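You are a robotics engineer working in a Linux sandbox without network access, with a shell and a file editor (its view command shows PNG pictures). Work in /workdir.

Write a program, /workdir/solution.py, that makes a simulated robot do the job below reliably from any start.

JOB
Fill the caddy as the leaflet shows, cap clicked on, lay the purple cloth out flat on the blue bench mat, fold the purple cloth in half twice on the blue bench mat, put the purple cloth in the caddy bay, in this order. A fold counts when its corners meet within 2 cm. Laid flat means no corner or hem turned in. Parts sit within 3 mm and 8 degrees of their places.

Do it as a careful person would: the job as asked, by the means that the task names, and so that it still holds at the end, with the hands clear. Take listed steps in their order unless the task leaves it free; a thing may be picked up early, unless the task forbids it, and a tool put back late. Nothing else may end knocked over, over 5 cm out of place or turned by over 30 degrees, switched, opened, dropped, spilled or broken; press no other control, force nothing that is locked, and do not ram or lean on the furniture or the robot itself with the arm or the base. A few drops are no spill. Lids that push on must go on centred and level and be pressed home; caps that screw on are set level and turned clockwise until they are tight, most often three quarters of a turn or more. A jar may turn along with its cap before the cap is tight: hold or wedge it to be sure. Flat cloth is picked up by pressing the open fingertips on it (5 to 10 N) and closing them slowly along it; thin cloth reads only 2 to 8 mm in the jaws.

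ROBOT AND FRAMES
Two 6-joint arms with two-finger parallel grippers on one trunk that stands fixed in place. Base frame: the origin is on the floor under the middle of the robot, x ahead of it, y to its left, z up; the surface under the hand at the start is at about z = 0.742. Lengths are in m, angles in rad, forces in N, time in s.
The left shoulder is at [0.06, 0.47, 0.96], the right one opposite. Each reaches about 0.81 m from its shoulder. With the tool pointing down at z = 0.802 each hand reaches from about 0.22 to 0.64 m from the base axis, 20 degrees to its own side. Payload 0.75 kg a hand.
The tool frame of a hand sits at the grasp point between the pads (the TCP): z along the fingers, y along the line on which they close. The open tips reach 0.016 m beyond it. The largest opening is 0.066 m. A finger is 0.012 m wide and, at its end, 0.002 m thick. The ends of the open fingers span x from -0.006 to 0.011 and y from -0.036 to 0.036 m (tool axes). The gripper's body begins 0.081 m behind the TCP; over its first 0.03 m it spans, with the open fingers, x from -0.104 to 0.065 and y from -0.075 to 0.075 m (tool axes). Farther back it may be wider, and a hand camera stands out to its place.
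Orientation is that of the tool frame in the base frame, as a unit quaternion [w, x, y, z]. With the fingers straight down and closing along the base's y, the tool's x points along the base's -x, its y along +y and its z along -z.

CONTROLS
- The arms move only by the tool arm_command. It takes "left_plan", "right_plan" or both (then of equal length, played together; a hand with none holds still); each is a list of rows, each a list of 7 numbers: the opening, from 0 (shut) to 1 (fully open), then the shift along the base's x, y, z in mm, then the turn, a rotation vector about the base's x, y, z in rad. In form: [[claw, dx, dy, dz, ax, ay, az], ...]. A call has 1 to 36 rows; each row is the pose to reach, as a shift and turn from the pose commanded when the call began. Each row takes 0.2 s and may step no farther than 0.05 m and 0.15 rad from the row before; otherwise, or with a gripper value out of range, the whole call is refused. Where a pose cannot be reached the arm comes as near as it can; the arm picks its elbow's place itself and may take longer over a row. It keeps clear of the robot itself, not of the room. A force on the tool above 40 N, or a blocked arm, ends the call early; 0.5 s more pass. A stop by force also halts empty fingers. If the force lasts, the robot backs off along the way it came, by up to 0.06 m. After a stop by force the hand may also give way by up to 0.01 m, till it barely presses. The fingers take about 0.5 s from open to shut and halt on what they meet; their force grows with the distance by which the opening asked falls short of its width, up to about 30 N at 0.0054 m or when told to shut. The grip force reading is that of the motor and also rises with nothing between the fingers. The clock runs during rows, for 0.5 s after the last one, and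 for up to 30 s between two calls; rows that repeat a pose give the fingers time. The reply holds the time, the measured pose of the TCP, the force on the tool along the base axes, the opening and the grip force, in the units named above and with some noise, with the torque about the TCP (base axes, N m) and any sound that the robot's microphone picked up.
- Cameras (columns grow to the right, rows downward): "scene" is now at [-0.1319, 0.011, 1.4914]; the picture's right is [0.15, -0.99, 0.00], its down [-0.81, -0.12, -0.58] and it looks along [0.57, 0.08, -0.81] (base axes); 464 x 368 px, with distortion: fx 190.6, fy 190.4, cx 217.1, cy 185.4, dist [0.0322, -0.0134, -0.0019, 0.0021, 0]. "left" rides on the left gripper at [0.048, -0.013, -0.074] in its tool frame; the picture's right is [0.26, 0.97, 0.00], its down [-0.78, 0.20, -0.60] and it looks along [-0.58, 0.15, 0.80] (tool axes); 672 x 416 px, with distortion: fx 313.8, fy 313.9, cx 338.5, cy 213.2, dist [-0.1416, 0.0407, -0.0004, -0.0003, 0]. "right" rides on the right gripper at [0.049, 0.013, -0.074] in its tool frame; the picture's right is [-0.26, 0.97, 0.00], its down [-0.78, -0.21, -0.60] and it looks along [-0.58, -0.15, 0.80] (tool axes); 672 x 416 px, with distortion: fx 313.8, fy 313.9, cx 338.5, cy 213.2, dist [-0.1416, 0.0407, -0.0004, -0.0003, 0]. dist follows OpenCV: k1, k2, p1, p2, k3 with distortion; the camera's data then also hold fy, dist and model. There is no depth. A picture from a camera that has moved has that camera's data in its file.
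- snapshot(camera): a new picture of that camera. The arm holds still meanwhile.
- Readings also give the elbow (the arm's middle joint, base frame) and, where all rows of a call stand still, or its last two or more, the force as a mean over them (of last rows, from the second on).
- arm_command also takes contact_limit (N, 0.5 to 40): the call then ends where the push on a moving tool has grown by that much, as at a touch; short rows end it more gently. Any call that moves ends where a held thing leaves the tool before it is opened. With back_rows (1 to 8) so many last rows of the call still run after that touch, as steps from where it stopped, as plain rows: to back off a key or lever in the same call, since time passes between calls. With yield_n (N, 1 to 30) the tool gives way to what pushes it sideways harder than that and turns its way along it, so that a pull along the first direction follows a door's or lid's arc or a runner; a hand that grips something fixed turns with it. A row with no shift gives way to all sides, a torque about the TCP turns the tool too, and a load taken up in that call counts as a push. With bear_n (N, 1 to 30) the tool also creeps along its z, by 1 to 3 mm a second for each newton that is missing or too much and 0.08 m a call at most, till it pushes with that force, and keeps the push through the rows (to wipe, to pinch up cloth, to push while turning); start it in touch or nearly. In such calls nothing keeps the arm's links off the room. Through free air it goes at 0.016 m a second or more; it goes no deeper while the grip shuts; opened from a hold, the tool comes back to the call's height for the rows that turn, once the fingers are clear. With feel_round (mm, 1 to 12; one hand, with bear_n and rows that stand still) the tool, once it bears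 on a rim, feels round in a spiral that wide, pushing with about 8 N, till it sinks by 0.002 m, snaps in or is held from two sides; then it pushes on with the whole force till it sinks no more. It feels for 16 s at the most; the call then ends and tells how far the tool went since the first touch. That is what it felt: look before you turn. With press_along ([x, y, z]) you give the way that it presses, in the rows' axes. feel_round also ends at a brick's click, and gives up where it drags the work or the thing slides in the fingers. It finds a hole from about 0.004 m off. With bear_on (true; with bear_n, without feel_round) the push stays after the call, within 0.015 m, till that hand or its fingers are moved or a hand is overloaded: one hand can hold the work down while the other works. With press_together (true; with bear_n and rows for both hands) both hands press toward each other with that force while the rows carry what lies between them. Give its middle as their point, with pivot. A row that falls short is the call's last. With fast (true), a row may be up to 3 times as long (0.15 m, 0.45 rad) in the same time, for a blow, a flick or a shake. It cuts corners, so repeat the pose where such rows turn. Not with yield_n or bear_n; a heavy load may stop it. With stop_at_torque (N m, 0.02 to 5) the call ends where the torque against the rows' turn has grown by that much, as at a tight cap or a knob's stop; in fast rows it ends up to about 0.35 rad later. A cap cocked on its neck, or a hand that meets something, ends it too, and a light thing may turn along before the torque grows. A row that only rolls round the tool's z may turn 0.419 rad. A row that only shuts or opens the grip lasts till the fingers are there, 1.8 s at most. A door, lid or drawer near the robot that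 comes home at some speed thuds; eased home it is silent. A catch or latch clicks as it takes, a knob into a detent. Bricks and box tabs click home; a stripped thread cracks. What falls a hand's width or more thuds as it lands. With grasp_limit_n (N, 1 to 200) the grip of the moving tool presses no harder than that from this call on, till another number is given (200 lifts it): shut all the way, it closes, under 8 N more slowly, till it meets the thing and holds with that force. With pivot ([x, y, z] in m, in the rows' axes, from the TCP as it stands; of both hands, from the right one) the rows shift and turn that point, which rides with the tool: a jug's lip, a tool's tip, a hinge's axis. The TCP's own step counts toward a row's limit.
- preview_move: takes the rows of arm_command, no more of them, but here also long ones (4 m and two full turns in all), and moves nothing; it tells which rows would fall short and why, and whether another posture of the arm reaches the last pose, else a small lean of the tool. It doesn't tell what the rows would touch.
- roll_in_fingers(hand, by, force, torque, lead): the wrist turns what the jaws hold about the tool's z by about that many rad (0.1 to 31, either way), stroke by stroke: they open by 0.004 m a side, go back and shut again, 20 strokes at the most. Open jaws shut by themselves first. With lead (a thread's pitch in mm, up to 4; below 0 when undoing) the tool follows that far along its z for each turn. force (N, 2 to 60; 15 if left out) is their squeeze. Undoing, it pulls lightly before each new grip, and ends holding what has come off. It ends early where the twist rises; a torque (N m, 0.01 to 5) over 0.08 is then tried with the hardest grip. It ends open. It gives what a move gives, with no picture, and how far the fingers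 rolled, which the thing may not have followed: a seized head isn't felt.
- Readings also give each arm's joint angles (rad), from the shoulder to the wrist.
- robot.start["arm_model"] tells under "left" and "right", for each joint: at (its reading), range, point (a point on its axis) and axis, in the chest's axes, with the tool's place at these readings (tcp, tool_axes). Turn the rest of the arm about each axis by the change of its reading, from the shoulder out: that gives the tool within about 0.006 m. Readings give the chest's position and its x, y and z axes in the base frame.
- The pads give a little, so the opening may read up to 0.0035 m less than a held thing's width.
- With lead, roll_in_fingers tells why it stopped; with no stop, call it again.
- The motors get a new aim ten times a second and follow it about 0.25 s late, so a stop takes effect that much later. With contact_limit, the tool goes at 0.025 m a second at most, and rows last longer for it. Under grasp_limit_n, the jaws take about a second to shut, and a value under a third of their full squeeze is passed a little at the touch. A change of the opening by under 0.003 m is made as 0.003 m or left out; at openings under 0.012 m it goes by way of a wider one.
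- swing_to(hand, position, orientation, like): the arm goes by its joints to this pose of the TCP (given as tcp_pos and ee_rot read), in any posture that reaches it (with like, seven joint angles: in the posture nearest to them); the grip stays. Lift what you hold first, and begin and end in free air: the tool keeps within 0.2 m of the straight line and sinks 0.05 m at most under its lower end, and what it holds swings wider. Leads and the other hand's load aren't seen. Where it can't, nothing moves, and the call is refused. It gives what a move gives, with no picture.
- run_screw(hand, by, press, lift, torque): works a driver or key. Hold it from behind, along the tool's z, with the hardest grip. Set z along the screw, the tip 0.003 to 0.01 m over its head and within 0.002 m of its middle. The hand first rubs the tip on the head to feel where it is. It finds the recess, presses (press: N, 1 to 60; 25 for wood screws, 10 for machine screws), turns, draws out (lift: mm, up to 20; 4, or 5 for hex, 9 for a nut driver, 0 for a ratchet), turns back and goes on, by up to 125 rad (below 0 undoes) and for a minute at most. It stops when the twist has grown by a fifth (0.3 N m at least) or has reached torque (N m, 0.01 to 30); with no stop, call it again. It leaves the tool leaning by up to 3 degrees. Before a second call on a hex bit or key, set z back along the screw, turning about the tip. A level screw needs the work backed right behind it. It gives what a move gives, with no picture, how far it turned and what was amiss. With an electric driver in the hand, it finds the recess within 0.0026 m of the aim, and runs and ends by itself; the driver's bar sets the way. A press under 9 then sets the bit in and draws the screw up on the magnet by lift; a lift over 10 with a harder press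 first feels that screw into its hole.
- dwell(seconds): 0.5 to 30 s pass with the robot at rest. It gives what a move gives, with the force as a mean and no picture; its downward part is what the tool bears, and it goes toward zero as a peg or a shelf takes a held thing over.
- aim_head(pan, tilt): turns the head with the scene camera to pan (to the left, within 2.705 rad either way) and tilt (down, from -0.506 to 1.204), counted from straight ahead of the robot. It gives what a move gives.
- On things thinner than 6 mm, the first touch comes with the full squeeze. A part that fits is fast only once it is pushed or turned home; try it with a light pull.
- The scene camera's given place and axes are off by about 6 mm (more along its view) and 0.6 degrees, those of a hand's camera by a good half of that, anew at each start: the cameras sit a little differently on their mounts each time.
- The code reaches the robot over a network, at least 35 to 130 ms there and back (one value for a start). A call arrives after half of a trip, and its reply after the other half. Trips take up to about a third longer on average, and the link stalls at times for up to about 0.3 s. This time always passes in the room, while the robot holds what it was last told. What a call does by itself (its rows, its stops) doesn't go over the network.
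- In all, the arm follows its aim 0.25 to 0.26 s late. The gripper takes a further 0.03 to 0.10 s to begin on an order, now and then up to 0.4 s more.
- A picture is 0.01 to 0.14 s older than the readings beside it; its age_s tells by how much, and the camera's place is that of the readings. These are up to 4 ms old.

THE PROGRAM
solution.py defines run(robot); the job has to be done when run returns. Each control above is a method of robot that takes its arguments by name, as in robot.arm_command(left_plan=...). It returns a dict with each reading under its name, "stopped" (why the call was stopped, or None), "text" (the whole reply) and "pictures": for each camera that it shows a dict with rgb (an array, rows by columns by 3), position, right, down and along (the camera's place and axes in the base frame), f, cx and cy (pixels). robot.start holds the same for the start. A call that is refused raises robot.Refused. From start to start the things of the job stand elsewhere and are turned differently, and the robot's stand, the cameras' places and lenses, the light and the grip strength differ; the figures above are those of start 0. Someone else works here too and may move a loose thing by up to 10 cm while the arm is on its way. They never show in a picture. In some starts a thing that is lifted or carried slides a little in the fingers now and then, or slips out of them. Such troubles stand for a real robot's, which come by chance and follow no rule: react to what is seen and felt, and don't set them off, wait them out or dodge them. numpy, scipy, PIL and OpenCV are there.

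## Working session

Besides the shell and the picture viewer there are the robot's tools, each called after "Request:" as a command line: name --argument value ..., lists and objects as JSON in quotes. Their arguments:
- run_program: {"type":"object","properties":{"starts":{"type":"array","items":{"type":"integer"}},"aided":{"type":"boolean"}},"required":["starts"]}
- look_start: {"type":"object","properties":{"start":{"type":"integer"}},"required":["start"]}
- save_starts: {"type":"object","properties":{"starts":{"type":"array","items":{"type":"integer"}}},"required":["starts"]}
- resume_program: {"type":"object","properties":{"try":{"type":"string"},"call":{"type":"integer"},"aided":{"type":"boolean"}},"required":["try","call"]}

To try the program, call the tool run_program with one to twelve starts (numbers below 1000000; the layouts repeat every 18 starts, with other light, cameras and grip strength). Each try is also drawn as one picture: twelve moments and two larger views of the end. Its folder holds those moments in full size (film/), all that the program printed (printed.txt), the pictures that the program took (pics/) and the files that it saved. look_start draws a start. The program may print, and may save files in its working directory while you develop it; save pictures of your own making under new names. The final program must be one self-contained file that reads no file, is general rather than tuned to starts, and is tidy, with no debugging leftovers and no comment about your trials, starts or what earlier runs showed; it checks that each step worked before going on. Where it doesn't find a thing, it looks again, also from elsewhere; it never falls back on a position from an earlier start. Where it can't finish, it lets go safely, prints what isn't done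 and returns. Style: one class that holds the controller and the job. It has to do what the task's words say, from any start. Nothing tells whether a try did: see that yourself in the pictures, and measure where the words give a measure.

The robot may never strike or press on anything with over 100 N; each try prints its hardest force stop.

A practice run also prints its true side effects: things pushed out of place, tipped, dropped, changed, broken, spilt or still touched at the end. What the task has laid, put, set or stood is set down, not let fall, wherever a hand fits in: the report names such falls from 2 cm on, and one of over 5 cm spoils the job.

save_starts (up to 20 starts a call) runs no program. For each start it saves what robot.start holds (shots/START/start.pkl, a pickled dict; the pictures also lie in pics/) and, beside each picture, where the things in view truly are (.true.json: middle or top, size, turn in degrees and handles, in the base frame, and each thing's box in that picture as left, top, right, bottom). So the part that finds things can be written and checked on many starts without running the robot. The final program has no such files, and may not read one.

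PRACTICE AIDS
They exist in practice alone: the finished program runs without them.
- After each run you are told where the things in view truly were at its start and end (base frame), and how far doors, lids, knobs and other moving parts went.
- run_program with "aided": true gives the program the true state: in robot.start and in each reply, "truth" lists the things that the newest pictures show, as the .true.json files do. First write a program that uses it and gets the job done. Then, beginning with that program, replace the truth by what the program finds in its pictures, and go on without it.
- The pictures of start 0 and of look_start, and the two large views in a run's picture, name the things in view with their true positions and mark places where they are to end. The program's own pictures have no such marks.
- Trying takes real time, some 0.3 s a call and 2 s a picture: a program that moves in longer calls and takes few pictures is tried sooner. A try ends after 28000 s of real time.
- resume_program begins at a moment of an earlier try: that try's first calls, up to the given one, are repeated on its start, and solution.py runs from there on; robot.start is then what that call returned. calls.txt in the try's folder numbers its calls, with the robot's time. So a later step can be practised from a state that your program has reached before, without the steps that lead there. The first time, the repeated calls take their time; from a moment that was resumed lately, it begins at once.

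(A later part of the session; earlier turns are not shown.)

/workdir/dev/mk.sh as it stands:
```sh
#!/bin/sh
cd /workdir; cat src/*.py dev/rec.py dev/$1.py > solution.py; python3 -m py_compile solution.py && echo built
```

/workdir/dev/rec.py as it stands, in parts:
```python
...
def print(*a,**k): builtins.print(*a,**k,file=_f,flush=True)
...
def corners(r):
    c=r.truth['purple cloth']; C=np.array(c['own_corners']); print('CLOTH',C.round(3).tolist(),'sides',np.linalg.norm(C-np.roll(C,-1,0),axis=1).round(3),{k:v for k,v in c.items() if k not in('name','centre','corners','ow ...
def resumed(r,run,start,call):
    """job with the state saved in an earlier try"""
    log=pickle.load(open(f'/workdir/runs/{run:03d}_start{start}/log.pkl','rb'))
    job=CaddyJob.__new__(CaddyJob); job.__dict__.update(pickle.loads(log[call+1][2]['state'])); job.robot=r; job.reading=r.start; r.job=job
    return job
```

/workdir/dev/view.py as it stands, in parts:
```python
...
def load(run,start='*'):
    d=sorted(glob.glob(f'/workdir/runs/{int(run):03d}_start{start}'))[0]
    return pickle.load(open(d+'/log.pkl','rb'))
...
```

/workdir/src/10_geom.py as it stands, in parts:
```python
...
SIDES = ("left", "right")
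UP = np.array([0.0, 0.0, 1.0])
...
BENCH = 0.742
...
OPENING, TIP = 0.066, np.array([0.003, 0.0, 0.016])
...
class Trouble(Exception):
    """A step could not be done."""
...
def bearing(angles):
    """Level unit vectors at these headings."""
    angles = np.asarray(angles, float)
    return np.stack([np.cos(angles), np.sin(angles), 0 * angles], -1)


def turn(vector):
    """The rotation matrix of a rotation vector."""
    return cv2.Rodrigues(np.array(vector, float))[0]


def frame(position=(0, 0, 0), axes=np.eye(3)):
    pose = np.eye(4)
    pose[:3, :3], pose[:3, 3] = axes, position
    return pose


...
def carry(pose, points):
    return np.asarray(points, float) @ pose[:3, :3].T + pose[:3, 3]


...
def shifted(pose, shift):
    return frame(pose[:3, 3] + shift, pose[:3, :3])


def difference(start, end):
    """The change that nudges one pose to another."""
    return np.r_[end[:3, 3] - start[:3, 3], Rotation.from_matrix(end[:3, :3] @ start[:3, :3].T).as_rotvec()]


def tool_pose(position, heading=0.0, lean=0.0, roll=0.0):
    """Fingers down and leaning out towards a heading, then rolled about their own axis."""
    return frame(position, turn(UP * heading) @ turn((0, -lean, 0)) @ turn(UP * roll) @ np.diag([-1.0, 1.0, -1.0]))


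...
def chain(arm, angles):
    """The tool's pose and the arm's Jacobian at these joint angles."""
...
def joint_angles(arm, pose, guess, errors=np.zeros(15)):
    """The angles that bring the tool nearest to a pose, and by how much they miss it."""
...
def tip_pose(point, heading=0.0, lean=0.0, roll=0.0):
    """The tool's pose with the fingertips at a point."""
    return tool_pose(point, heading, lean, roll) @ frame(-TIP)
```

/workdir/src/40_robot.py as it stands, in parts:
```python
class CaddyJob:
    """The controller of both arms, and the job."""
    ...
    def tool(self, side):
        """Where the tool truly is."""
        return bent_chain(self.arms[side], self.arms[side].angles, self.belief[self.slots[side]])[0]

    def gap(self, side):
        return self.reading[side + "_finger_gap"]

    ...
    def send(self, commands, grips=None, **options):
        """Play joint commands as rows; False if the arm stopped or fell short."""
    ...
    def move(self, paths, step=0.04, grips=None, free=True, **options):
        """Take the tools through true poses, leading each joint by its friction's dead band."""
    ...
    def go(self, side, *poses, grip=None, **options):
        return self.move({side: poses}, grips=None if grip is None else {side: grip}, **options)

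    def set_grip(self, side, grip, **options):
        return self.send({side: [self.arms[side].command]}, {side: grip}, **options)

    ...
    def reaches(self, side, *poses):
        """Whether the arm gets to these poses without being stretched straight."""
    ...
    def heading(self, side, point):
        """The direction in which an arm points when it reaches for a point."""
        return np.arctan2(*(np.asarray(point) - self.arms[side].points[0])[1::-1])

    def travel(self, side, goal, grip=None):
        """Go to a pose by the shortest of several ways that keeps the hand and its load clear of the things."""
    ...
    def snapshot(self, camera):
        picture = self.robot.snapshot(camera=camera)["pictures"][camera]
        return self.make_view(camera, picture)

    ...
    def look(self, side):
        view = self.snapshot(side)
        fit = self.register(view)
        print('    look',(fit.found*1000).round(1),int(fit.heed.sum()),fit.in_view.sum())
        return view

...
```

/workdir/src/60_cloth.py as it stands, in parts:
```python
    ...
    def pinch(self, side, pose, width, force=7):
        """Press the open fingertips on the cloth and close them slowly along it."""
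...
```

View /workdir/pics/a.png

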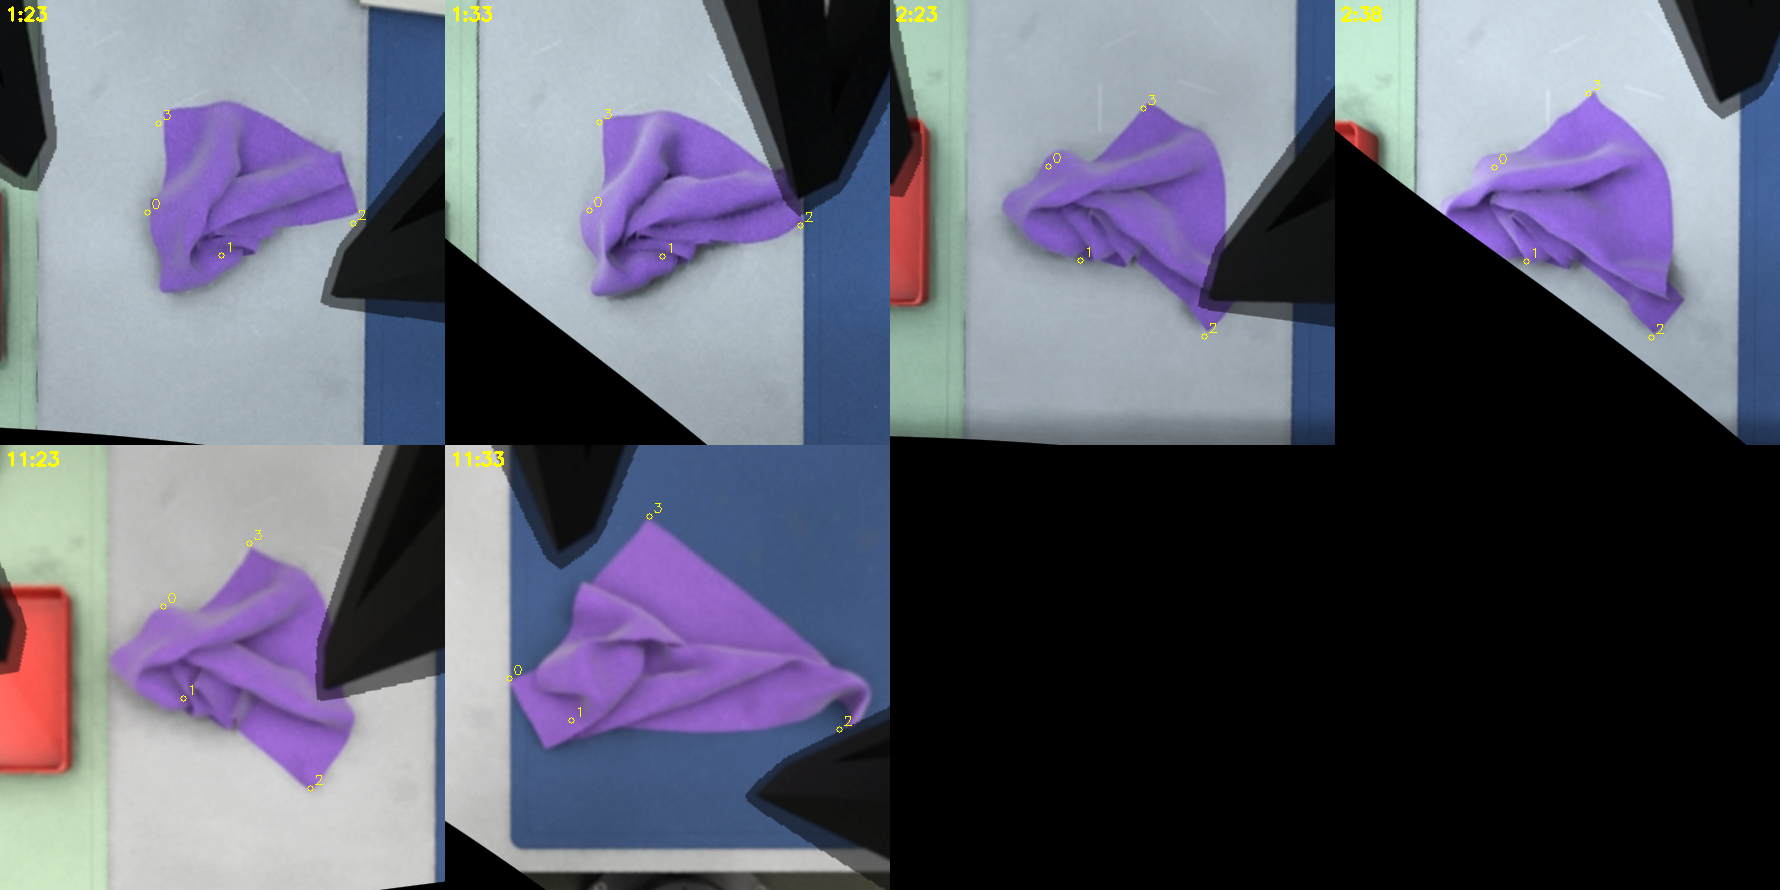

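```bash
cd /workdir; python3 - <<'E'
import re
s=open('dev/rec.py').read()
s=s[:s.index('def resumed')]+'''def resumed(r,run,start,call):
    """job with the state saved at a snapshot of an earlier try; call counts in that try's own log"""
    log=pickle.load(open(f'/workdir/runs/{run:03d}_start{start}/log.pkl','rb'))
    job=CaddyJob.__new__(CaddyJob); job.__dict__.update(pickle.loads(log[call][2]['state'])); job.robot=r; r.job=job
    job.reading=next((x[2] for x in log[call::-1] if 'left_tcp_pos' in x[2]))
    for x in log[:call+1]:
        for t in x[2].get('truth') or []: r.truth[t['name']]=t
    return job
def reach_pose(job,side,p,lo=0.0,roll=0.0):
    h=job.heading(side,p)
    for lean in np.arange(lo,0.95,0.1):
        pose=tip_pose(p,h,lean,roll)
        if job.reaches(side,pose,shifted(pose,UP*0.06)): return pose
    raise Trouble('unreachable')
def overview(job,r,c,side='left'):
    p=np.array([c[0],c[1],1.08]); h=job.heading(side,p); p-=0.08*bearing(h)
    job.travel(side,tool_pose(p,h,-0.25),grip=1.0); job.look(side); return corners(r)
'''
open('dev/rec.py','w').write(s)
E
cat > dev/e8.py <<'E'
def main(r):
    job=resumed(r,9,11,34)
    mat=job.belief[30:32]; cy=min(mat[1]+0.17,0.04); x0=max(mat[0]-0.29+0.02,0.22)
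    C=corners(r)
    job.pinch('left',reach_pose(job,'left',np.r_[C[3,:2]+(-0.024,0.0),BENCH],roll=0.5),0.030)
    job.pinch('right',reach_pose(job,'right',np.r_[0.395,-0.072,BENCH],roll=0.3),0.040)
    def both(x,z,half,lean=0.0,**kw):
        return {s:tip_pose((x,cy+sg*half,z),-sg*0.6,lean) for s,sg in (('left',1),('right',-1))}
    def run(*ps,**kw): job.move({s:[p[s] for p in ps] for s in SIDES},**kw)
    job.move({s:[shifted(job.tool(s),UP*0.08)] for s in SIDES},step=0.02)
    run(both(0.35,1.0,0.11),both(x0,1.07,0.115),step=0.03)
    job.snapshot('scene'); corners(r)
    run(both(x0,1.07,0.125),step=0.01); job.snapshot('scene'); corners(r)
    run(both(x0+0.02,1.0,0.125),both(x0+0.27,0.79,0.125),both(x0+0.29,0.75,0.125),step=0.02)
    job.snapshot('scene'); corners(r)
    job.send({s:[job.arms[s].command]*2 for s in SIDES},{s:0.45 for s in SIDES})
    job.move({s:[shifted(job.tool(s),UP*0.08)] for s in SIDES},step=0.02)
    job.travel('right',tool_pose((0.3,-0.45,1.05)))
    overview(job,r,(x0+0.15,cy)); job.snapshot('scene')
E
dev/mk.sh e8
```

```text
built
```

Request:
resume_program --try "009_start11" --call 34 --aided true

```text
start 11: the program ran to its end; ended at 114 s after 21 calls; force stops 0; side effects: none; picture: runs/010_start11/film.png
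truly, at the start (base frame, m): screen cleaner bottle middle [0.661, -0.244, 0.791], turned 107.0 degrees; swab tube middle [0.62, -0.195, 0.784], turned 104.0 degrees; dust brush middle [0.663, -0.35, 0.793], turned -111.0 degrees; spray cap middle [0.616, -0.41, 0.756], turned -122.0 degrees; purple cloth middle [0.493, 0.431, 0.755], its own corners [[0.548, 0.484, 0.748], [0.465, 0.466, 0.741], [0.384, 0.352, 0.741], [0.604, 0.406, 0.741]], 30% lying open; blue bench mat top [0.555, -0.1, 0.742], turned -90.0 degrees; caddy bay top [0.401, -0.285, 0.746], turned -90.0 degrees; back cover middle [0.485, -0.705, 0.748], turned -95.0 degrees; phone frame middle [0.485, -0.805, 0.745], turned -86.0 degrees
truly, at the end (base frame, m): screen cleaner bottle middle [0.661, -0.244, 0.791], turned 107.0 degrees; swab tube middle [0.62, -0.195, 0.784], turned 104.0 degrees; dust brush middle [0.663, -0.35, 0.793], turned -111.0 degrees; spray cap middle [0.616, -0.41, 0.756], turned -122.0 degrees; purple cloth middle [0.493, -0.096, 0.754], its own corners [[0.353, -0.109, 0.743], [0.432, -0.031, 0.743], [0.575, -0.087, 0.77], [0.409, -0.091, 0.771]], 35% lying open; blue bench mat top [0.555, -0.1, 0.742], turned -90.0 degrees; caddy bay top [0.401, -0.285, 0.746], turned -90.0 degrees; cleaning caddy middle [0.435, -0.285, 0.757], turned -90.0 degrees
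```

```bash
cd /workdir; cut -c1-330 runs/010_start11/log.txt; tail -25 runs/010_start11/calls.txt | cut -c1-150; python3 dev/view.py 10 all 3 1800
```

```text
CLOTH [[0.416, 0.241, 0.743], [0.378, 0.185, 0.743], [0.37, -0.056, 0.76], [0.562, 0.115, 0.743]] sides [0.068 0.242 0.258 0.193] {'top_z': 0.781, 'lies_open': 0.41}
    travel 1 0.03 0.025
  #1 t=68.1 arm_command l n=12 p=[0.5364, 0.1142, 0.8128] F=[-5.5, 4.3, 0.5] gap=0.0304 gf=0.1  w=1.5 
  #2 t=70.0 arm_command l n=6 p=[0.5409, 0.1077, 0.7658] F=[-6.2, 4.1, 1.1] gap=0.0304 gf=0.0  w=1.1 
  #3 t=74.3 arm_command l n=17 p=[0.5478, 0.1085, 0.7604] F=[-1.6, 1.3, 9.7] gap=0.0 gf=22.6 {'bear_n': 7, 'press_along': [0, 0, -1]} w=7.3 
    pinched [  5.6   0.5   1.5 -14.3 -14.7  18. ] 0.0
  #4 t=76.2 arm_command l n=5 p=[0.5482, 0.1076, 0.7708] F=[4.2, -3.3, -1.5] gap=0.0 gf=22.2  w=3.5 
    lifted [  6.   -0.4  11.9 -15.1 -12.4  18.3] 0.0
    travel 1 0.03 0.025
  #5 t=80.0 arm_command r n=15 p=[0.3953, -0.0753, 0.8049] F=[-2.8, -2.8, 0.7] gap=0.04 gf=0.2  w=2.1 
  #6 t=81.6 arm_command r n=5 p=[0.397, -0.066, 0.764] F=[-2.6, -4.5, 1.4] gap=0.04 gf=0.0  w=2.0 
  #7 t=87.2 arm_command r n=17 p=[0.3977, -0.0604, 0.7577] F=[-2.4, -2.2, 8.7] gap=0.003 gf=29.0 {'bear_n': 7, 'press_along': [0, 0, -1]} w=15.8 
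    pinched [ 0.2  7.1  0.5 13.  -8.6  5.7] 0.003
  #8 t=88.9 arm_command r n=5 p=[0.3979, -0.06, 0.7688] F=[0.4, 2.5, -2.2] gap=0.003 gf=29.1  w=4.7 
    lifted [  0.3   7.5  11.6  13.2 -10.6   7.4] 0.003
  #9 t=90.7 arm_command l n=6 p=[0.5511, 0.1043, 0.8547] F=[-1.2, 0.3, -1.1] gap=0.0 gf=22.6 r n=6 p=[0.3995, -0.0572, 0.8466] F=[-0.4, -1.7, -2.1] gap=0.003 gf=28.4  w=4.9 
  #10 t=94.5 arm_command l n=15 p=[0.2926, 0.1479, 1.094] F=[1.0, 0.6, -2.4] gap=0.0 gf=22.8 r n=15 p=[0.293, -0.0681, 1.0905] F=[0.7, 0.2, -1.7] gap=0.0029 gf=28.5  w=11.7 
  #11 snapshot {'camera': 'scene'}
CLOTH [[0.361, -0.103, 0.753], [0.308, -0.007, 0.867], [0.287, -0.067, 1.067], [0.311, -0.137, 0.881]] sides [0.158 0.21  0.2   0.142] {'top_z': 1.108, 'lies_open': 0.11}
  #12 t=96.0 arm_command l n=4 p=[0.2877, 0.1546, 1.0897] F=[2.4, -4.5, 1.8] gap=0.0 gf=22.9 r n=4 p=[0.2877, -0.0801, 1.0862] F=[2.8, 4.5, 2.5] gap=0.0029 gf=29.0  w=6.5 
  #13 snapshot {'camera': 'scene'}
CLOTH [[0.34, -0.119, 0.746], [0.303, -0.013, 0.863], [0.282, -0.077, 1.062], [0.294, -0.137, 0.872]] sides [0.162 0.21  0.2   0.135] {'top_z': 1.103, 'lies_open': 0.11}
  #14 t=102.9 arm_command l n=27 p=[0.578, 0.1571, 0.7709] F=[1.3, -1.1, 0.4] gap=0.0 gf=22.8 r n=27 p=[0.5654, -0.0918, 0.874] F=[2.9, 3.5, 0.3] gap=0.0029 gf=29.0  w=25.8 
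  #15 snapshot {'camera': 'scene'}
CLOTH [[0.353, -0.109, 0.743], [0.436, -0.031, 0.743], [0.561, -0.084, 0.847], [0.407, -0.088, 0.765]] sides [0.114 0.171 0.175 0.062] {'top_z': 0.89, 'lies_open': 0.29}
  #16 t=104.2 arm_command l n=2 p=[0.5779, 0.1577, 0.77] F=[-0.5, 1.0, 0.2] gap=0.03 gf=0.2 r n=2 p=[0.5648, -0.0924, 0.8749] F=[-5.8, -3.8, -1.5] gap=0.0298 gf=0.1  w=2.9 
  #17 t=106.3 arm_command l n=6 p=[0.5802, 0.1562, 0.87] F=[-7.9, 4.7, 3.3] gap=0.03 gf=0.1 r n=6 p=[0.5523, -0.1019, 0.9462] F=[0.0, 0.0, -2.5] gap=0.0298 gf=0.0  w=2.2 
    travel 1 0.03 0.025
  #18 t=109.8 arm_command r n=13 p=[0.3049, -0.4507, 1.0747] F=[1.8, 0.1, 1.6] gap=0.0298 gf=0.1  w=1.9 
    travel 1 0.03 0.025
  #19 t=113.1 arm_command l n=11 p=[0.3945, 0.08, 1.0483] F=[0.0, -1.3, -1.5] gap=0.066 gf=0.1  w=1.7 
  #20 snapshot {'camera': 'left'}
    look [-0.2  1.1 -0.3  3.5  2.7  3.3  0.2 -0.1 -0.3  0.1 -0.1 -0.3] 83 190
CLOTH [[0.353, -0.109, 0.743], [0.432, -0.031, 0.743], [0.575, -0.087, 0.77], [0.409, -0.091, 0.771]] sides [0.111 0.156 0.166 0.065] {'top_z': 0.783, 'lies_open': 0.35}
  #21 snapshot {'camera': 'scene'}
31 61.8 s arm_command
32 64.6 s arm_command
33 64.7 s snapshot
34 65.0 s snapshot
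35 68.1 s arm_command
36 70.0 s arm_command
37 74.3 s arm_command
38 76.2 s arm_command
39 80.0 s arm_command
40 81.6 s arm_command
41 87.2 s arm_command
42 88.9 s arm_command
43 90.7 s arm_command
44 94.5 s arm_command
45 94.5 s snapshot
46 96.0 s arm_command
47 96.1 s snapshot
48 102.9 s arm_command
49 102.9 s snapshot
50 104.2 s arm_command
51 106.3 s arm_command
52 109.8 s arm_command
53 113.1 s arm_command
54 113.2 s snapshot
55 113.8 s snapshot
```

View /workdir/pics/a.png

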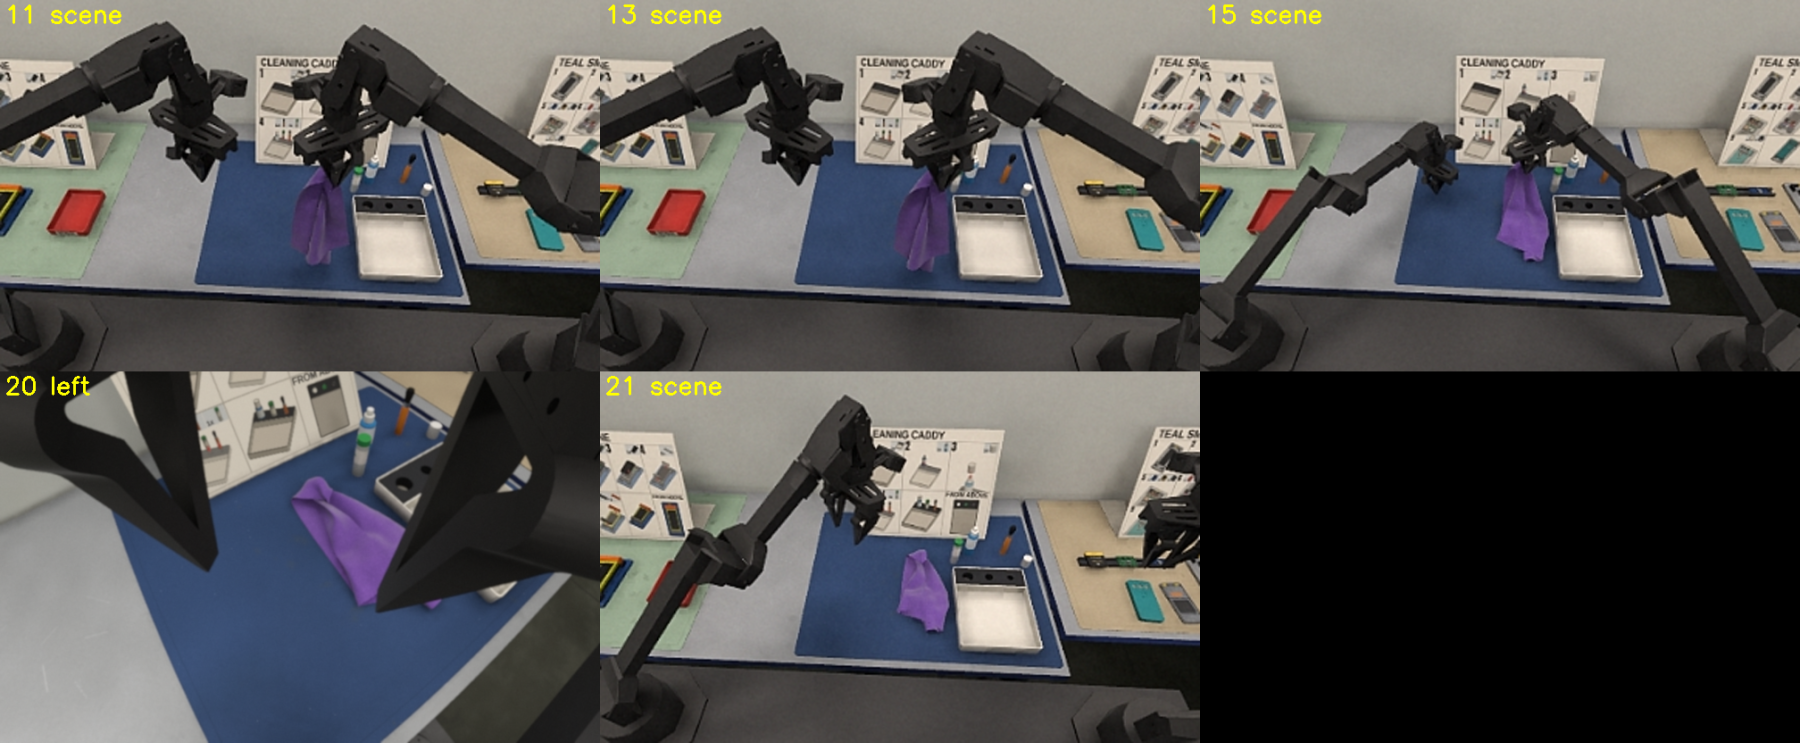

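```bash
cd /workdir; cat > dev/e8.py <<'E'
def trial(job,r,side,pose,width,force=7,rows=8,release=True):
    opening=width/OPENING; print('TRIAL',width,force,rows)
    job.travel(side,shifted(pose,UP*0.03),grip=opening)
    job.go(side,shifted(pose,UP*0.006),step=0.015)
    job.send({side:[job.arms[side].command]*7},bear_n=force,press_along=[0,0,-1])
    print('    pressed',(difference(pose,job.tool(side))*1000).round(1)); job.snapshot(side)
    grips=np.r_[np.linspace(opening,0,rows+1)[1:],0,0]
    job.send({side:[job.arms[side].command]*len(grips)},{side:grips},bear_n=force,press_along=[0,0,-1])
    print('    pinched',(difference(pose,job.tool(side))*1000).round(1),job.gap(side)); job.snapshot(side)
    job.go(side,shifted(job.tool(side),UP*0.045),step=0.01); job.snapshot(side); corners(r)
    if release:
        job.go(side,shifted(pose,UP*0.004),step=0.01); job.set_grip(side,opening); job.go(side,shifted(pose,UP*0.05),step=0.02); job.snapshot(side)
    return corners(r)
def main(r):
    job=resumed(r,9,11,34)
    C=corners(r)
    for d,w,f in ((0.024,0.030,7),(0.034,0.036,7),(0.034,0.036,10)):
        C=trial(job,r,'left',reach_pose(job,'left',np.r_[C[3,:2]+(-d,0.0),BENCH],roll=0.6),w,f)
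E
dev/mk.sh e8
```

```text
built
```

Request:
resume_program --try "009_start11" --call 34 --aided true

```text
start 11: the program ran to its end; ended at 114 s after 36 calls; force stops 0; side effects: none; picture: runs/011_start11/film.png
truly, at the start (base frame, m): screen cleaner bottle middle [0.661, -0.244, 0.791], turned 107.0 degrees; swab tube middle [0.62, -0.195, 0.784], turned 104.0 degrees; dust brush middle [0.663, -0.35, 0.793], turned -111.0 degrees; spray cap middle [0.616, -0.41, 0.756], turned -122.0 degrees; purple cloth middle [0.493, 0.431, 0.755], its own corners [[0.548, 0.484, 0.748], [0.465, 0.466, 0.741], [0.384, 0.352, 0.741], [0.604, 0.406, 0.741]], 30% lying open; blue bench mat top [0.555, -0.1, 0.742], turned -90.0 degrees; caddy bay top [0.401, -0.285, 0.746], turned -90.0 degrees; back cover middle [0.485, -0.705, 0.748], turned -95.0 degrees; phone frame middle [0.485, -0.805, 0.745], turned -86.0 degrees
truly, at the end (base frame, m): screen cleaner bottle middle [0.661, -0.244, 0.791], turned 107.0 degrees; swab tube middle [0.62, -0.195, 0.784], turned 104.0 degrees; dust brush middle [0.663, -0.35, 0.793], turned -111.0 degrees; spray cap middle [0.616, -0.41, 0.756], turned -122.0 degrees; purple cloth middle [0.427, 0.095, 0.752], its own corners [[0.417, 0.241, 0.743], [0.378, 0.185, 0.743], [0.369, -0.057, 0.76], [0.567, 0.06, 0.743]], 42% lying open; blue bench mat top [0.555, -0.1, 0.742], turned -90.0 degrees; caddy bay top [0.401, -0.285, 0.746], turned -90.0 degrees; leaflet middle [0.821, -0.093, 0.875], turned -91.0 degrees; cleaning caddy middle [0.435, -0.285, 0.757], turned -90.0 degrees; back cover middle [0.485, -0.705, 0.748], turned -95.0 degrees
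```

```bash
cd /workdir; grep -v 'snapshot\|travel' runs/011_start11/log.txt | cut -c1-230;  python3 dev/view.py 11 all 4 1800
```

```text
CLOTH [[0.416, 0.241, 0.743], [0.378, 0.185, 0.743], [0.37, -0.056, 0.76], [0.562, 0.115, 0.743]] sides [0.068 0.242 0.258 0.193] {'top_z': 0.781, 'lies_open': 0.41}
TRIAL 0.03 7 8
  #1 t=68.3 arm_command l n=13 p=[0.5359, 0.1154, 0.7829] F=[-6.1, 4.8, 0.7] gap=0.0304 gf=0.1  w=3.1 
  #2 t=69.7 arm_command l n=4 p=[0.5412, 0.1073, 0.7647] F=[-6.2, 4.0, 1.2] gap=0.0304 gf=0.0  w=1.8 
  #3 t=71.7 arm_command l n=7 p=[0.5431, 0.1064, 0.7613] F=[-7.0, 4.2, 9.3] gap=0.0307 gf=0.6 {'bear_n': 7, 'press_along': [0, 0, -1]} w=4.8 
    pressed [ 0.9 -2.   2.5 -5.7 -7.9  0.6]
  #5 t=75.3 arm_command l n=10 p=[0.5475, 0.1068, 0.7605] F=[-5.4, 3.8, 7.9] gap=0.0 gf=22.9 {'bear_n': 7, 'press_along': [0, 0, -1]} w=10.0 
    pinched [  5.3  -1.6   1.7 -13.2 -14.8   8.6] 0.0
  #7 t=77.4 arm_command l n=7 p=[0.5483, 0.1068, 0.7872] F=[3.6, -2.5, -2.8] gap=0.0 gf=23.1  w=3.3 
CLOTH [[0.416, 0.241, 0.743], [0.378, 0.185, 0.743], [0.37, -0.056, 0.76], [0.568, 0.101, 0.743]] sides [0.068 0.242 0.253 0.207] {'top_z': 0.781, 'lies_open': 0.42}
  #9 t=79.2 arm_command l n=5 p=[0.542, 0.1084, 0.7647] F=[1.3, -1.4, 1.6] gap=0.0 gf=22.6  w=2.0 
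  #10 t=80.2 arm_command l n=1 p=[0.5395, 0.1101, 0.7622] F=[-5.1, 4.1, 2.2] gap=0.03 gf=0.1  w=2.5 
  #11 t=81.8 arm_command l n=5 p=[0.543, 0.1076, 0.8064] F=[1.1, 0.6, -1.0] gap=0.03 gf=0.0  w=1.9 
CLOTH [[0.416, 0.241, 0.743], [0.378, 0.185, 0.743], [0.37, -0.056, 0.76], [0.568, 0.101, 0.743]] sides [0.068 0.242 0.253 0.207] {'top_z': 0.781, 'lies_open': 0.42}
TRIAL 0.036 7 8
  #13 t=83.2 arm_command l n=3 p=[0.5395, 0.0966, 0.7922] F=[-6.0, 5.8, 0.5] gap=0.036 gf=0.0  w=1.0 
  #14 t=84.6 arm_command l n=4 p=[0.539, 0.0945, 0.7652] F=[1.9, -1.7, -0.4] gap=0.036 gf=0.0  w=1.9 
  #15 t=86.6 arm_command l n=7 p=[0.5404, 0.0934, 0.7614] F=[-6.0, 5.7, 10.2] gap=0.0363 gf=0.4 {'bear_n': 7, 'press_along': [0, 0, -1]} w=5.2 
    pressed [  2.4  -0.8   2.5 -14.6 -20.4  -0.6]
  #17 t=91.3 arm_command l n=10 p=[0.5419, 0.0934, 0.7605] F=[-5.1, 4.5, 8.2] gap=0.0 gf=22.7 {'bear_n': 7, 'press_along': [0, 0, -1]} w=14.6 
    pinched [  3.9  -0.8   1.6 -13.7 -20.4   0.4] 0.0
  #19 t=93.5 arm_command l n=7 p=[0.5388, 0.0957, 0.7858] F=[-0.2, 0.5, -1.8] gap=0.0 gf=22.2  w=4.2 
CLOTH [[0.416, 0.241, 0.743], [0.378, 0.185, 0.743], [0.37, -0.057, 0.76], [0.566, 0.081, 0.743]] sides [0.068 0.243 0.24  0.219] {'top_z': 0.781, 'lies_open': 0.42}
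  #21 t=95.3 arm_command l n=5 p=[0.5397, 0.0928, 0.7656] F=[-4.8, 4.4, 1.9] gap=0.0 gf=22.7  w=1.4 
  #22 t=96.3 arm_command l n=1 p=[0.539, 0.0917, 0.7643] F=[-2.9, 2.5, 1.4] gap=0.036 gf=0.2  w=1.3 
  #23 t=98.0 arm_command l n=5 p=[0.537, 0.0939, 0.8051] F=[1.4, -1.1, -1.6] gap=0.036 gf=0.1  w=2.2 
CLOTH [[0.416, 0.241, 0.743], [0.378, 0.185, 0.743], [0.37, -0.057, 0.76], [0.566, 0.081, 0.743]] sides [0.068 0.243 0.24  0.219] {'top_z': 0.781, 'lies_open': 0.42}
TRIAL 0.036 10 8
  #25 t=99.5 arm_command l n=3 p=[0.5368, 0.0763, 0.794] F=[7.4, -6.2, -1.7] gap=0.036 gf=0.0  w=1.3 
  #26 t=100.9 arm_command l n=4 p=[0.5325, 0.0754, 0.7646] F=[-1.7, 1.2, 1.5] gap=0.036 gf=0.1  w=2.6 
  #27 t=102.9 arm_command l n=7 p=[0.5347, 0.0734, 0.7634] F=[-5.3, 3.3, 11.5] gap=0.0362 gf=0.8 {'bear_n': 10, 'press_along': [0, 0, -1]} w=6.9 
    pressed [  0.4  -1.5   3.8 -10.6 -12.3  -1.9]
  #29 t=106.8 arm_command l n=10 p=[0.537, 0.0742, 0.7613] F=[-4.3, 4.4, 11.3] gap=0.0 gf=22.5 {'bear_n': 10, 'press_along': [0, 0, -1]} w=12.2 
    pinched [  2.7  -0.6   1.7  -9.3 -15.4  -0.4] 0.0
  #31 t=109.0 arm_command l n=7 p=[0.5365, 0.0738, 0.7862] F=[-0.3, 0.9, -1.9] gap=0.0 gf=23.2  w=3.6 
CLOTH [[0.417, 0.241, 0.743], [0.378, 0.185, 0.743], [0.37, -0.057, 0.76], [0.567, 0.06, 0.743]] sides [0.068 0.243 0.23  0.235] {'top_z': 0.781, 'lies_open': 0.42}
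  #33 t=110.8 arm_command l n=5 p=[0.5343, 0.0743, 0.7668] F=[1.7, -0.7, 0.6] gap=0.0 gf=23.2  w=1.3 
  #34 t=111.7 arm_command l n=1 p=[0.5329, 0.0738, 0.7666] F=[-3.6, 2.3, 1.0] gap=0.036 gf=0.1  w=1.8 
  #35 t=113.3 arm_command l n=5 p=[0.5354, 0.074, 0.8086] F=[-1.2, 0.7, -0.7] gap=0.036 gf=0.1  w=2.6 
CLOTH [[0.417, 0.241, 0.743], [0.378, 0.185, 0.743], [0.369, -0.057, 0.76], [0.567, 0.06, 0.743]] sides [0.068 0.243 0.231 0.235] {'top_z': 0.781, 'lies_open': 0.42}
```

View /workdir/pics/a.png

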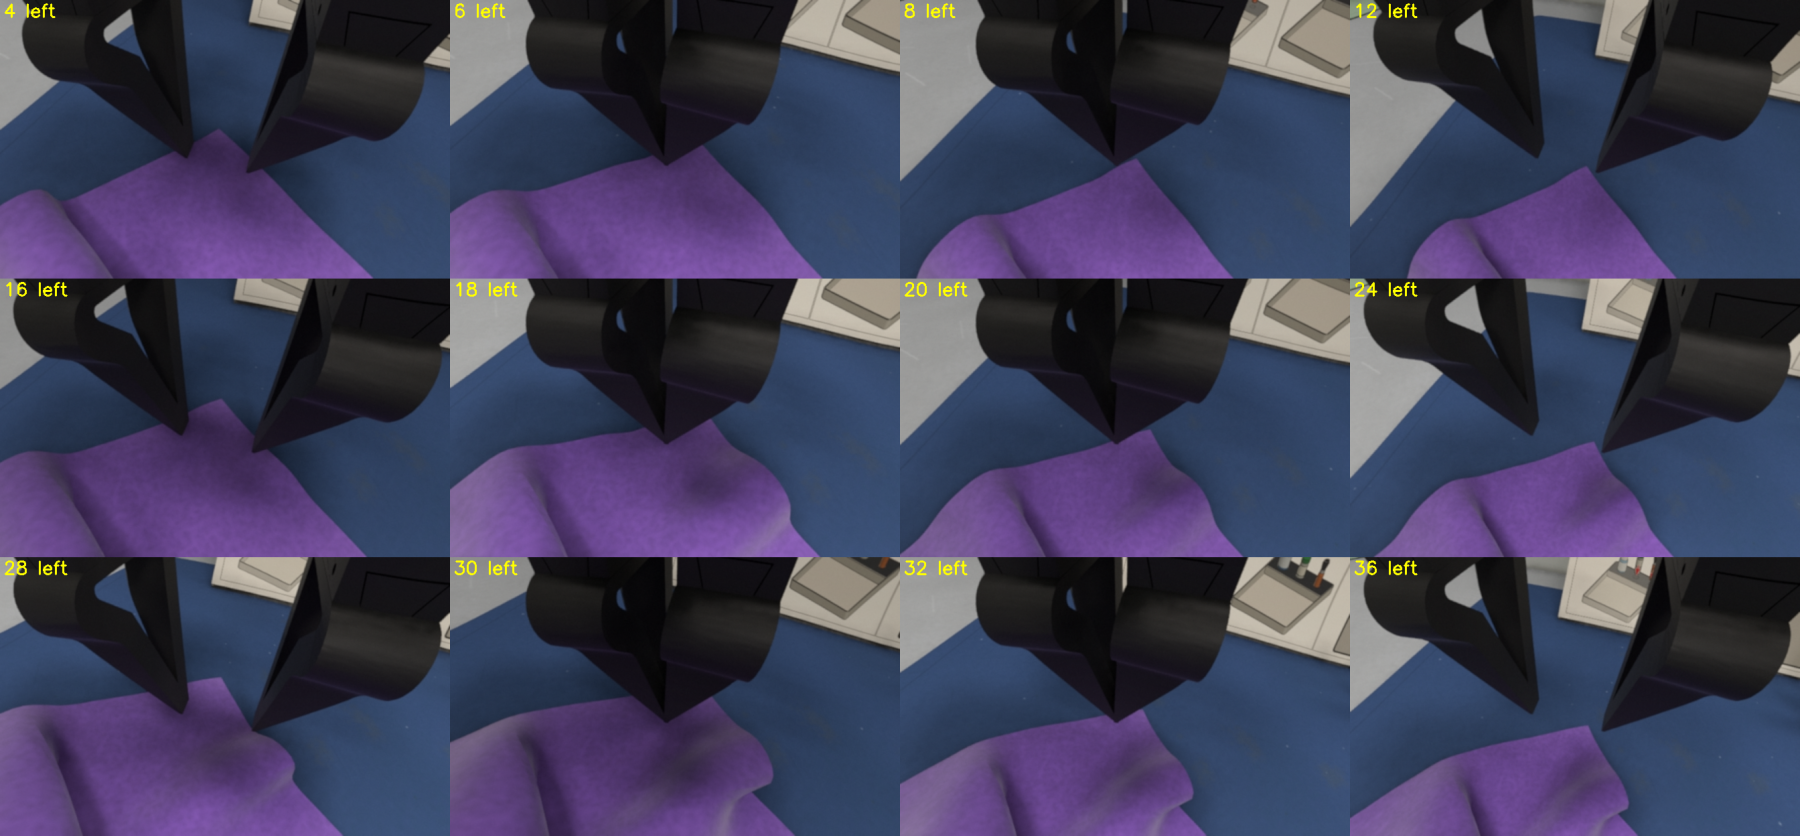

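```bash
cd /workdir; cat > dev/e8.py <<'E'
def rock(job,side,pose,angles,force):
    ax=pose[:3,0]; arm=job.arms[side]; last=0
    for a in angles:
        cur=chain(arm,arm.command)[0]; tip=carry(cur,TIP)
        new=frame(tip)@frame(axes=turn(ax*(a-last)))@frame(-tip)@cur; last=a
        q=joint_angles(arm,new,arm.command)[0]
        job.send({side:[q]*4},bear_n=force,press_along=[0,0,-1])
        t=job.tool(side); print('    rock',a,'tilt',round(t[2,1]*1000,1),'tip',((carry(t,TIP)-carry(pose,TIP))*1000).round(2),job.reading[side+'_torque'])
def trial(job,r,side,pose,width,force=7,rows=8,release=True,tilt=0.0):
    opening=width/OPENING; print('TRIAL',width,force,rows,tilt)
    pose=pose@frame(axes=turn((tilt,0,0)))
    job.travel(side,shifted(pose,UP*0.03),grip=opening)
    job.go(side,shifted(pose,UP*0.006),step=0.015)
    job.send({side:[job.arms[side].command]*7},bear_n=force,press_along=[0,0,-1])
    print('    pressed',(difference(pose,job.tool(side))*1000).round(1),'tilt',round(job.tool(side)[2,1]*1000,1))
    grips=np.r_[np.linspace(opening,0,rows+1)[1:],0,0]
    job.send({side:[job.arms[side].command]*len(grips)},{side:grips},bear_n=force,press_along=[0,0,-1])
    print('    pinched',(difference(pose,job.tool(side))*1000).round(1),job.gap(side),'tilt',round(job.tool(side)[2,1]*1000,1)); job.snapshot(side)
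    job.go(side,shifted(job.tool(side),UP*0.045),step=0.01); job.snapshot(side); corners(r)
    if release:
        job.go(side,shifted(pose,UP*0.004),step=0.01); job.set_grip(side,opening); job.go(side,shifted(pose,UP*0.05),step=0.02); job.snapshot(side)
    return corners(r)
def main(r):
    job=resumed(r,9,11,34)
    C=corners(r)
    pose=reach_pose(job,'left',np.r_[0.53,0.2,BENCH],roll=0.55)
    job.travel('left',shifted(pose,UP*0.03),grip=1.0); job.go('left',shifted(pose,UP*0.006),step=0.015)
    job.send({'left':[job.arms['left'].command]*7},bear_n=7,press_along=[0,0,-1])
    rock(job,'left',pose,[0,0.03,0.06,0.09,0.06,0.03,0,-0.03,-0.06,-0.09,-0.06,-0.03,0],7)
    job.go('left',shifted(job.tool('left'),UP*0.045),step=0.01)
    for d,w,f,t in ((0.034,0.036,7,-0.025),(0.034,0.036,7,-0.05),(0.045,0.06,8,-0.025)):
        C=trial(job,r,'left',reach_pose(job,'left',np.r_[C[3,:2]+(-d,0.0),BENCH],roll=0.6),w,f,tilt=t,rows=int(w/0.0045))
E
dev/mk.sh e8
```

```text
built
```

Request:
resume_program --try "009_start11" --call 34 --aided true

```text
start 11: the program ran to its end; ended at 147 s after 50 calls; force stops 0; side effects: none; picture: runs/012_start11/film.png
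truly, at the start (base frame, m): screen cleaner bottle middle [0.661, -0.244, 0.791], turned 107.0 degrees; swab tube middle [0.62, -0.195, 0.784], turned 104.0 degrees; dust brush middle [0.663, -0.35, 0.793], turned -111.0 degrees; spray cap middle [0.616, -0.41, 0.756], turned -122.0 degrees; purple cloth middle [0.493, 0.431, 0.755], its own corners [[0.548, 0.484, 0.748], [0.465, 0.466, 0.741], [0.384, 0.352, 0.741], [0.604, 0.406, 0.741]], 30% lying open; blue bench mat top [0.555, -0.1, 0.742], turned -90.0 degrees; caddy bay top [0.401, -0.285, 0.746], turned -90.0 degrees; back cover middle [0.485, -0.705, 0.748], turned -95.0 degrees; phone frame middle [0.485, -0.805, 0.745], turned -86.0 degrees
truly, at the end (base frame, m): screen cleaner bottle middle [0.661, -0.244, 0.791], turned 107.0 degrees; swab tube middle [0.62, -0.195, 0.784], turned 104.0 degrees; dust brush middle [0.663, -0.35, 0.793], turned -111.0 degrees; spray cap middle [0.616, -0.41, 0.756], turned -122.0 degrees; purple cloth middle [0.433, 0.096, 0.753], its own corners [[0.416, 0.244, 0.743], [0.378, 0.185, 0.743], [0.391, -0.094, 0.748], [0.559, 0.078, 0.767]], 42% lying open; blue bench mat top [0.555, -0.1, 0.742], turned -90.0 degrees; caddy bay top [0.401, -0.285, 0.746], turned -90.0 degrees; leaflet middle [0.821, -0.093, 0.875], turned -91.0 degrees; cleaning caddy middle [0.435, -0.285, 0.757], turned -90.0 degrees; back cover middle [0.485, -0.705, 0.748], turned -95.0 degrees
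```

```bash
cd /workdir; grep -v 'snapshot\|travel\|arm_command' runs/012_start11/log.txt | cut -c1-230;  python3 dev/view.py 12 all 3 1400
```

```text
CLOTH [[0.416, 0.241, 0.743], [0.378, 0.185, 0.743], [0.37, -0.056, 0.76], [0.562, 0.115, 0.743]] sides [0.068 0.242 0.258 0.193] {'top_z': 0.781, 'lies_open': 0.41}
    rock 0 tilt 0.5 tip [-0.07 -0.54  0.18] [-0.22, 0.02, -0.16]
    rock 0.03 tilt -25.0 tip [ 1.01 -1.19  0.79] [0.51, 0.16, 0.23]
    rock 0.06 tilt -58.8 tip [ 1.21 -1.46  1.82] [0.44, 0.06, 0.25]
    rock 0.09 tilt -88.2 tip [ 1.23 -1.43  2.89] [0.47, 0.14, 0.19]
    rock 0.06 tilt -71.3 tip [ 0.64 -1.17  2.42] [0.23, 0.04, 0.11]
    rock 0.03 tilt -41.1 tip [ 0.8  -1.15  1.24] [0.21, 0.1, 0.14]
    rock 0 tilt -15.2 tip [ 0.51 -1.15  0.19] [0.24, 0.06, 0.1]
    rock -0.03 tilt 18.9 tip [ 0.95 -1.26  0.74] [-0.27, 0.01, -0.17]
    rock -0.06 tilt 50.8 tip [ 0.86 -1.14  1.77] [-0.21, -0.01, -0.14]
    rock -0.09 tilt 75.7 tip [ 1.13 -1.48  2.62] [-0.25, 0.06, -0.18]
    rock -0.06 tilt 54.9 tip [ 1.32 -1.79  1.9 ] [-0.23, 0.14, -0.14]
    rock -0.03 tilt 26.8 tip [ 1.05 -1.74  0.95] [-0.16, 0.09, -0.12]
    rock 0 tilt -0.3 tip [ 0.75 -1.82  0.17] [-0.18, 0.13, -0.17]
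TRIAL 0.036 7 8 -0.025
    pressed [  3.8  -2.9   2.3 -19.6 -17.2  -0.9] tilt -50.2
    pinched [  6.8   0.4   1.7 -21.2 -16.8   7.7] 0.0 tilt -51.9
CLOTH [[0.416, 0.241, 0.743], [0.378, 0.185, 0.743], [0.37, -0.056, 0.76], [0.565, 0.102, 0.743]] sides [0.068 0.242 0.252 0.204] {'top_z': 0.781, 'lies_open': 0.42}
CLOTH [[0.416, 0.241, 0.743], [0.378, 0.185, 0.743], [0.37, -0.056, 0.76], [0.565, 0.102, 0.743]] sides [0.068 0.242 0.252 0.204] {'top_z': 0.781, 'lies_open': 0.42}
TRIAL 0.036 7 8 -0.05
    pressed [-1.4 -1.1  1.7 -6.6 -5.6  1.1] tilt -12.8
    pinched [  0.1  -4.6   1.6 -15.5 -11.9  -0.3] 0.0 tilt -21.3
CLOTH [[0.417, 0.241, 0.743], [0.378, 0.185, 0.743], [0.371, -0.067, 0.759], [0.57, 0.098, 0.743]] sides [0.068 0.253 0.259 0.209] {'top_z': 0.781, 'lies_open': 0.42}
CLOTH [[0.417, 0.241, 0.743], [0.378, 0.185, 0.743], [0.371, -0.068, 0.759], [0.57, 0.083, 0.743]] sides [0.068 0.254 0.25  0.22 ] {'top_z': 0.781, 'lies_open': 0.43}
TRIAL 0.06 8 13 -0.025
    pressed [  2.3  -0.9   2.4  -9.6 -10.2   1.5] tilt -40.1
    pinched [  8.9   3.4   1.6 -12.3 -19.    7.1] 0.0021 tilt -42.0
CLOTH [[0.416, 0.244, 0.743], [0.378, 0.185, 0.743], [0.391, -0.094, 0.748], [0.552, 0.084, 0.804]] sides [0.07  0.279 0.246 0.219] {'top_z': 0.804, 'lies_open': 0.41}
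CLOTH [[0.416, 0.244, 0.743], [0.378, 0.185, 0.743], [0.391, -0.094, 0.748], [0.559, 0.078, 0.767]] sides [0.07  0.279 0.241 0.22 ] {'top_z': 0.786, 'lies_open': 0.42}
```

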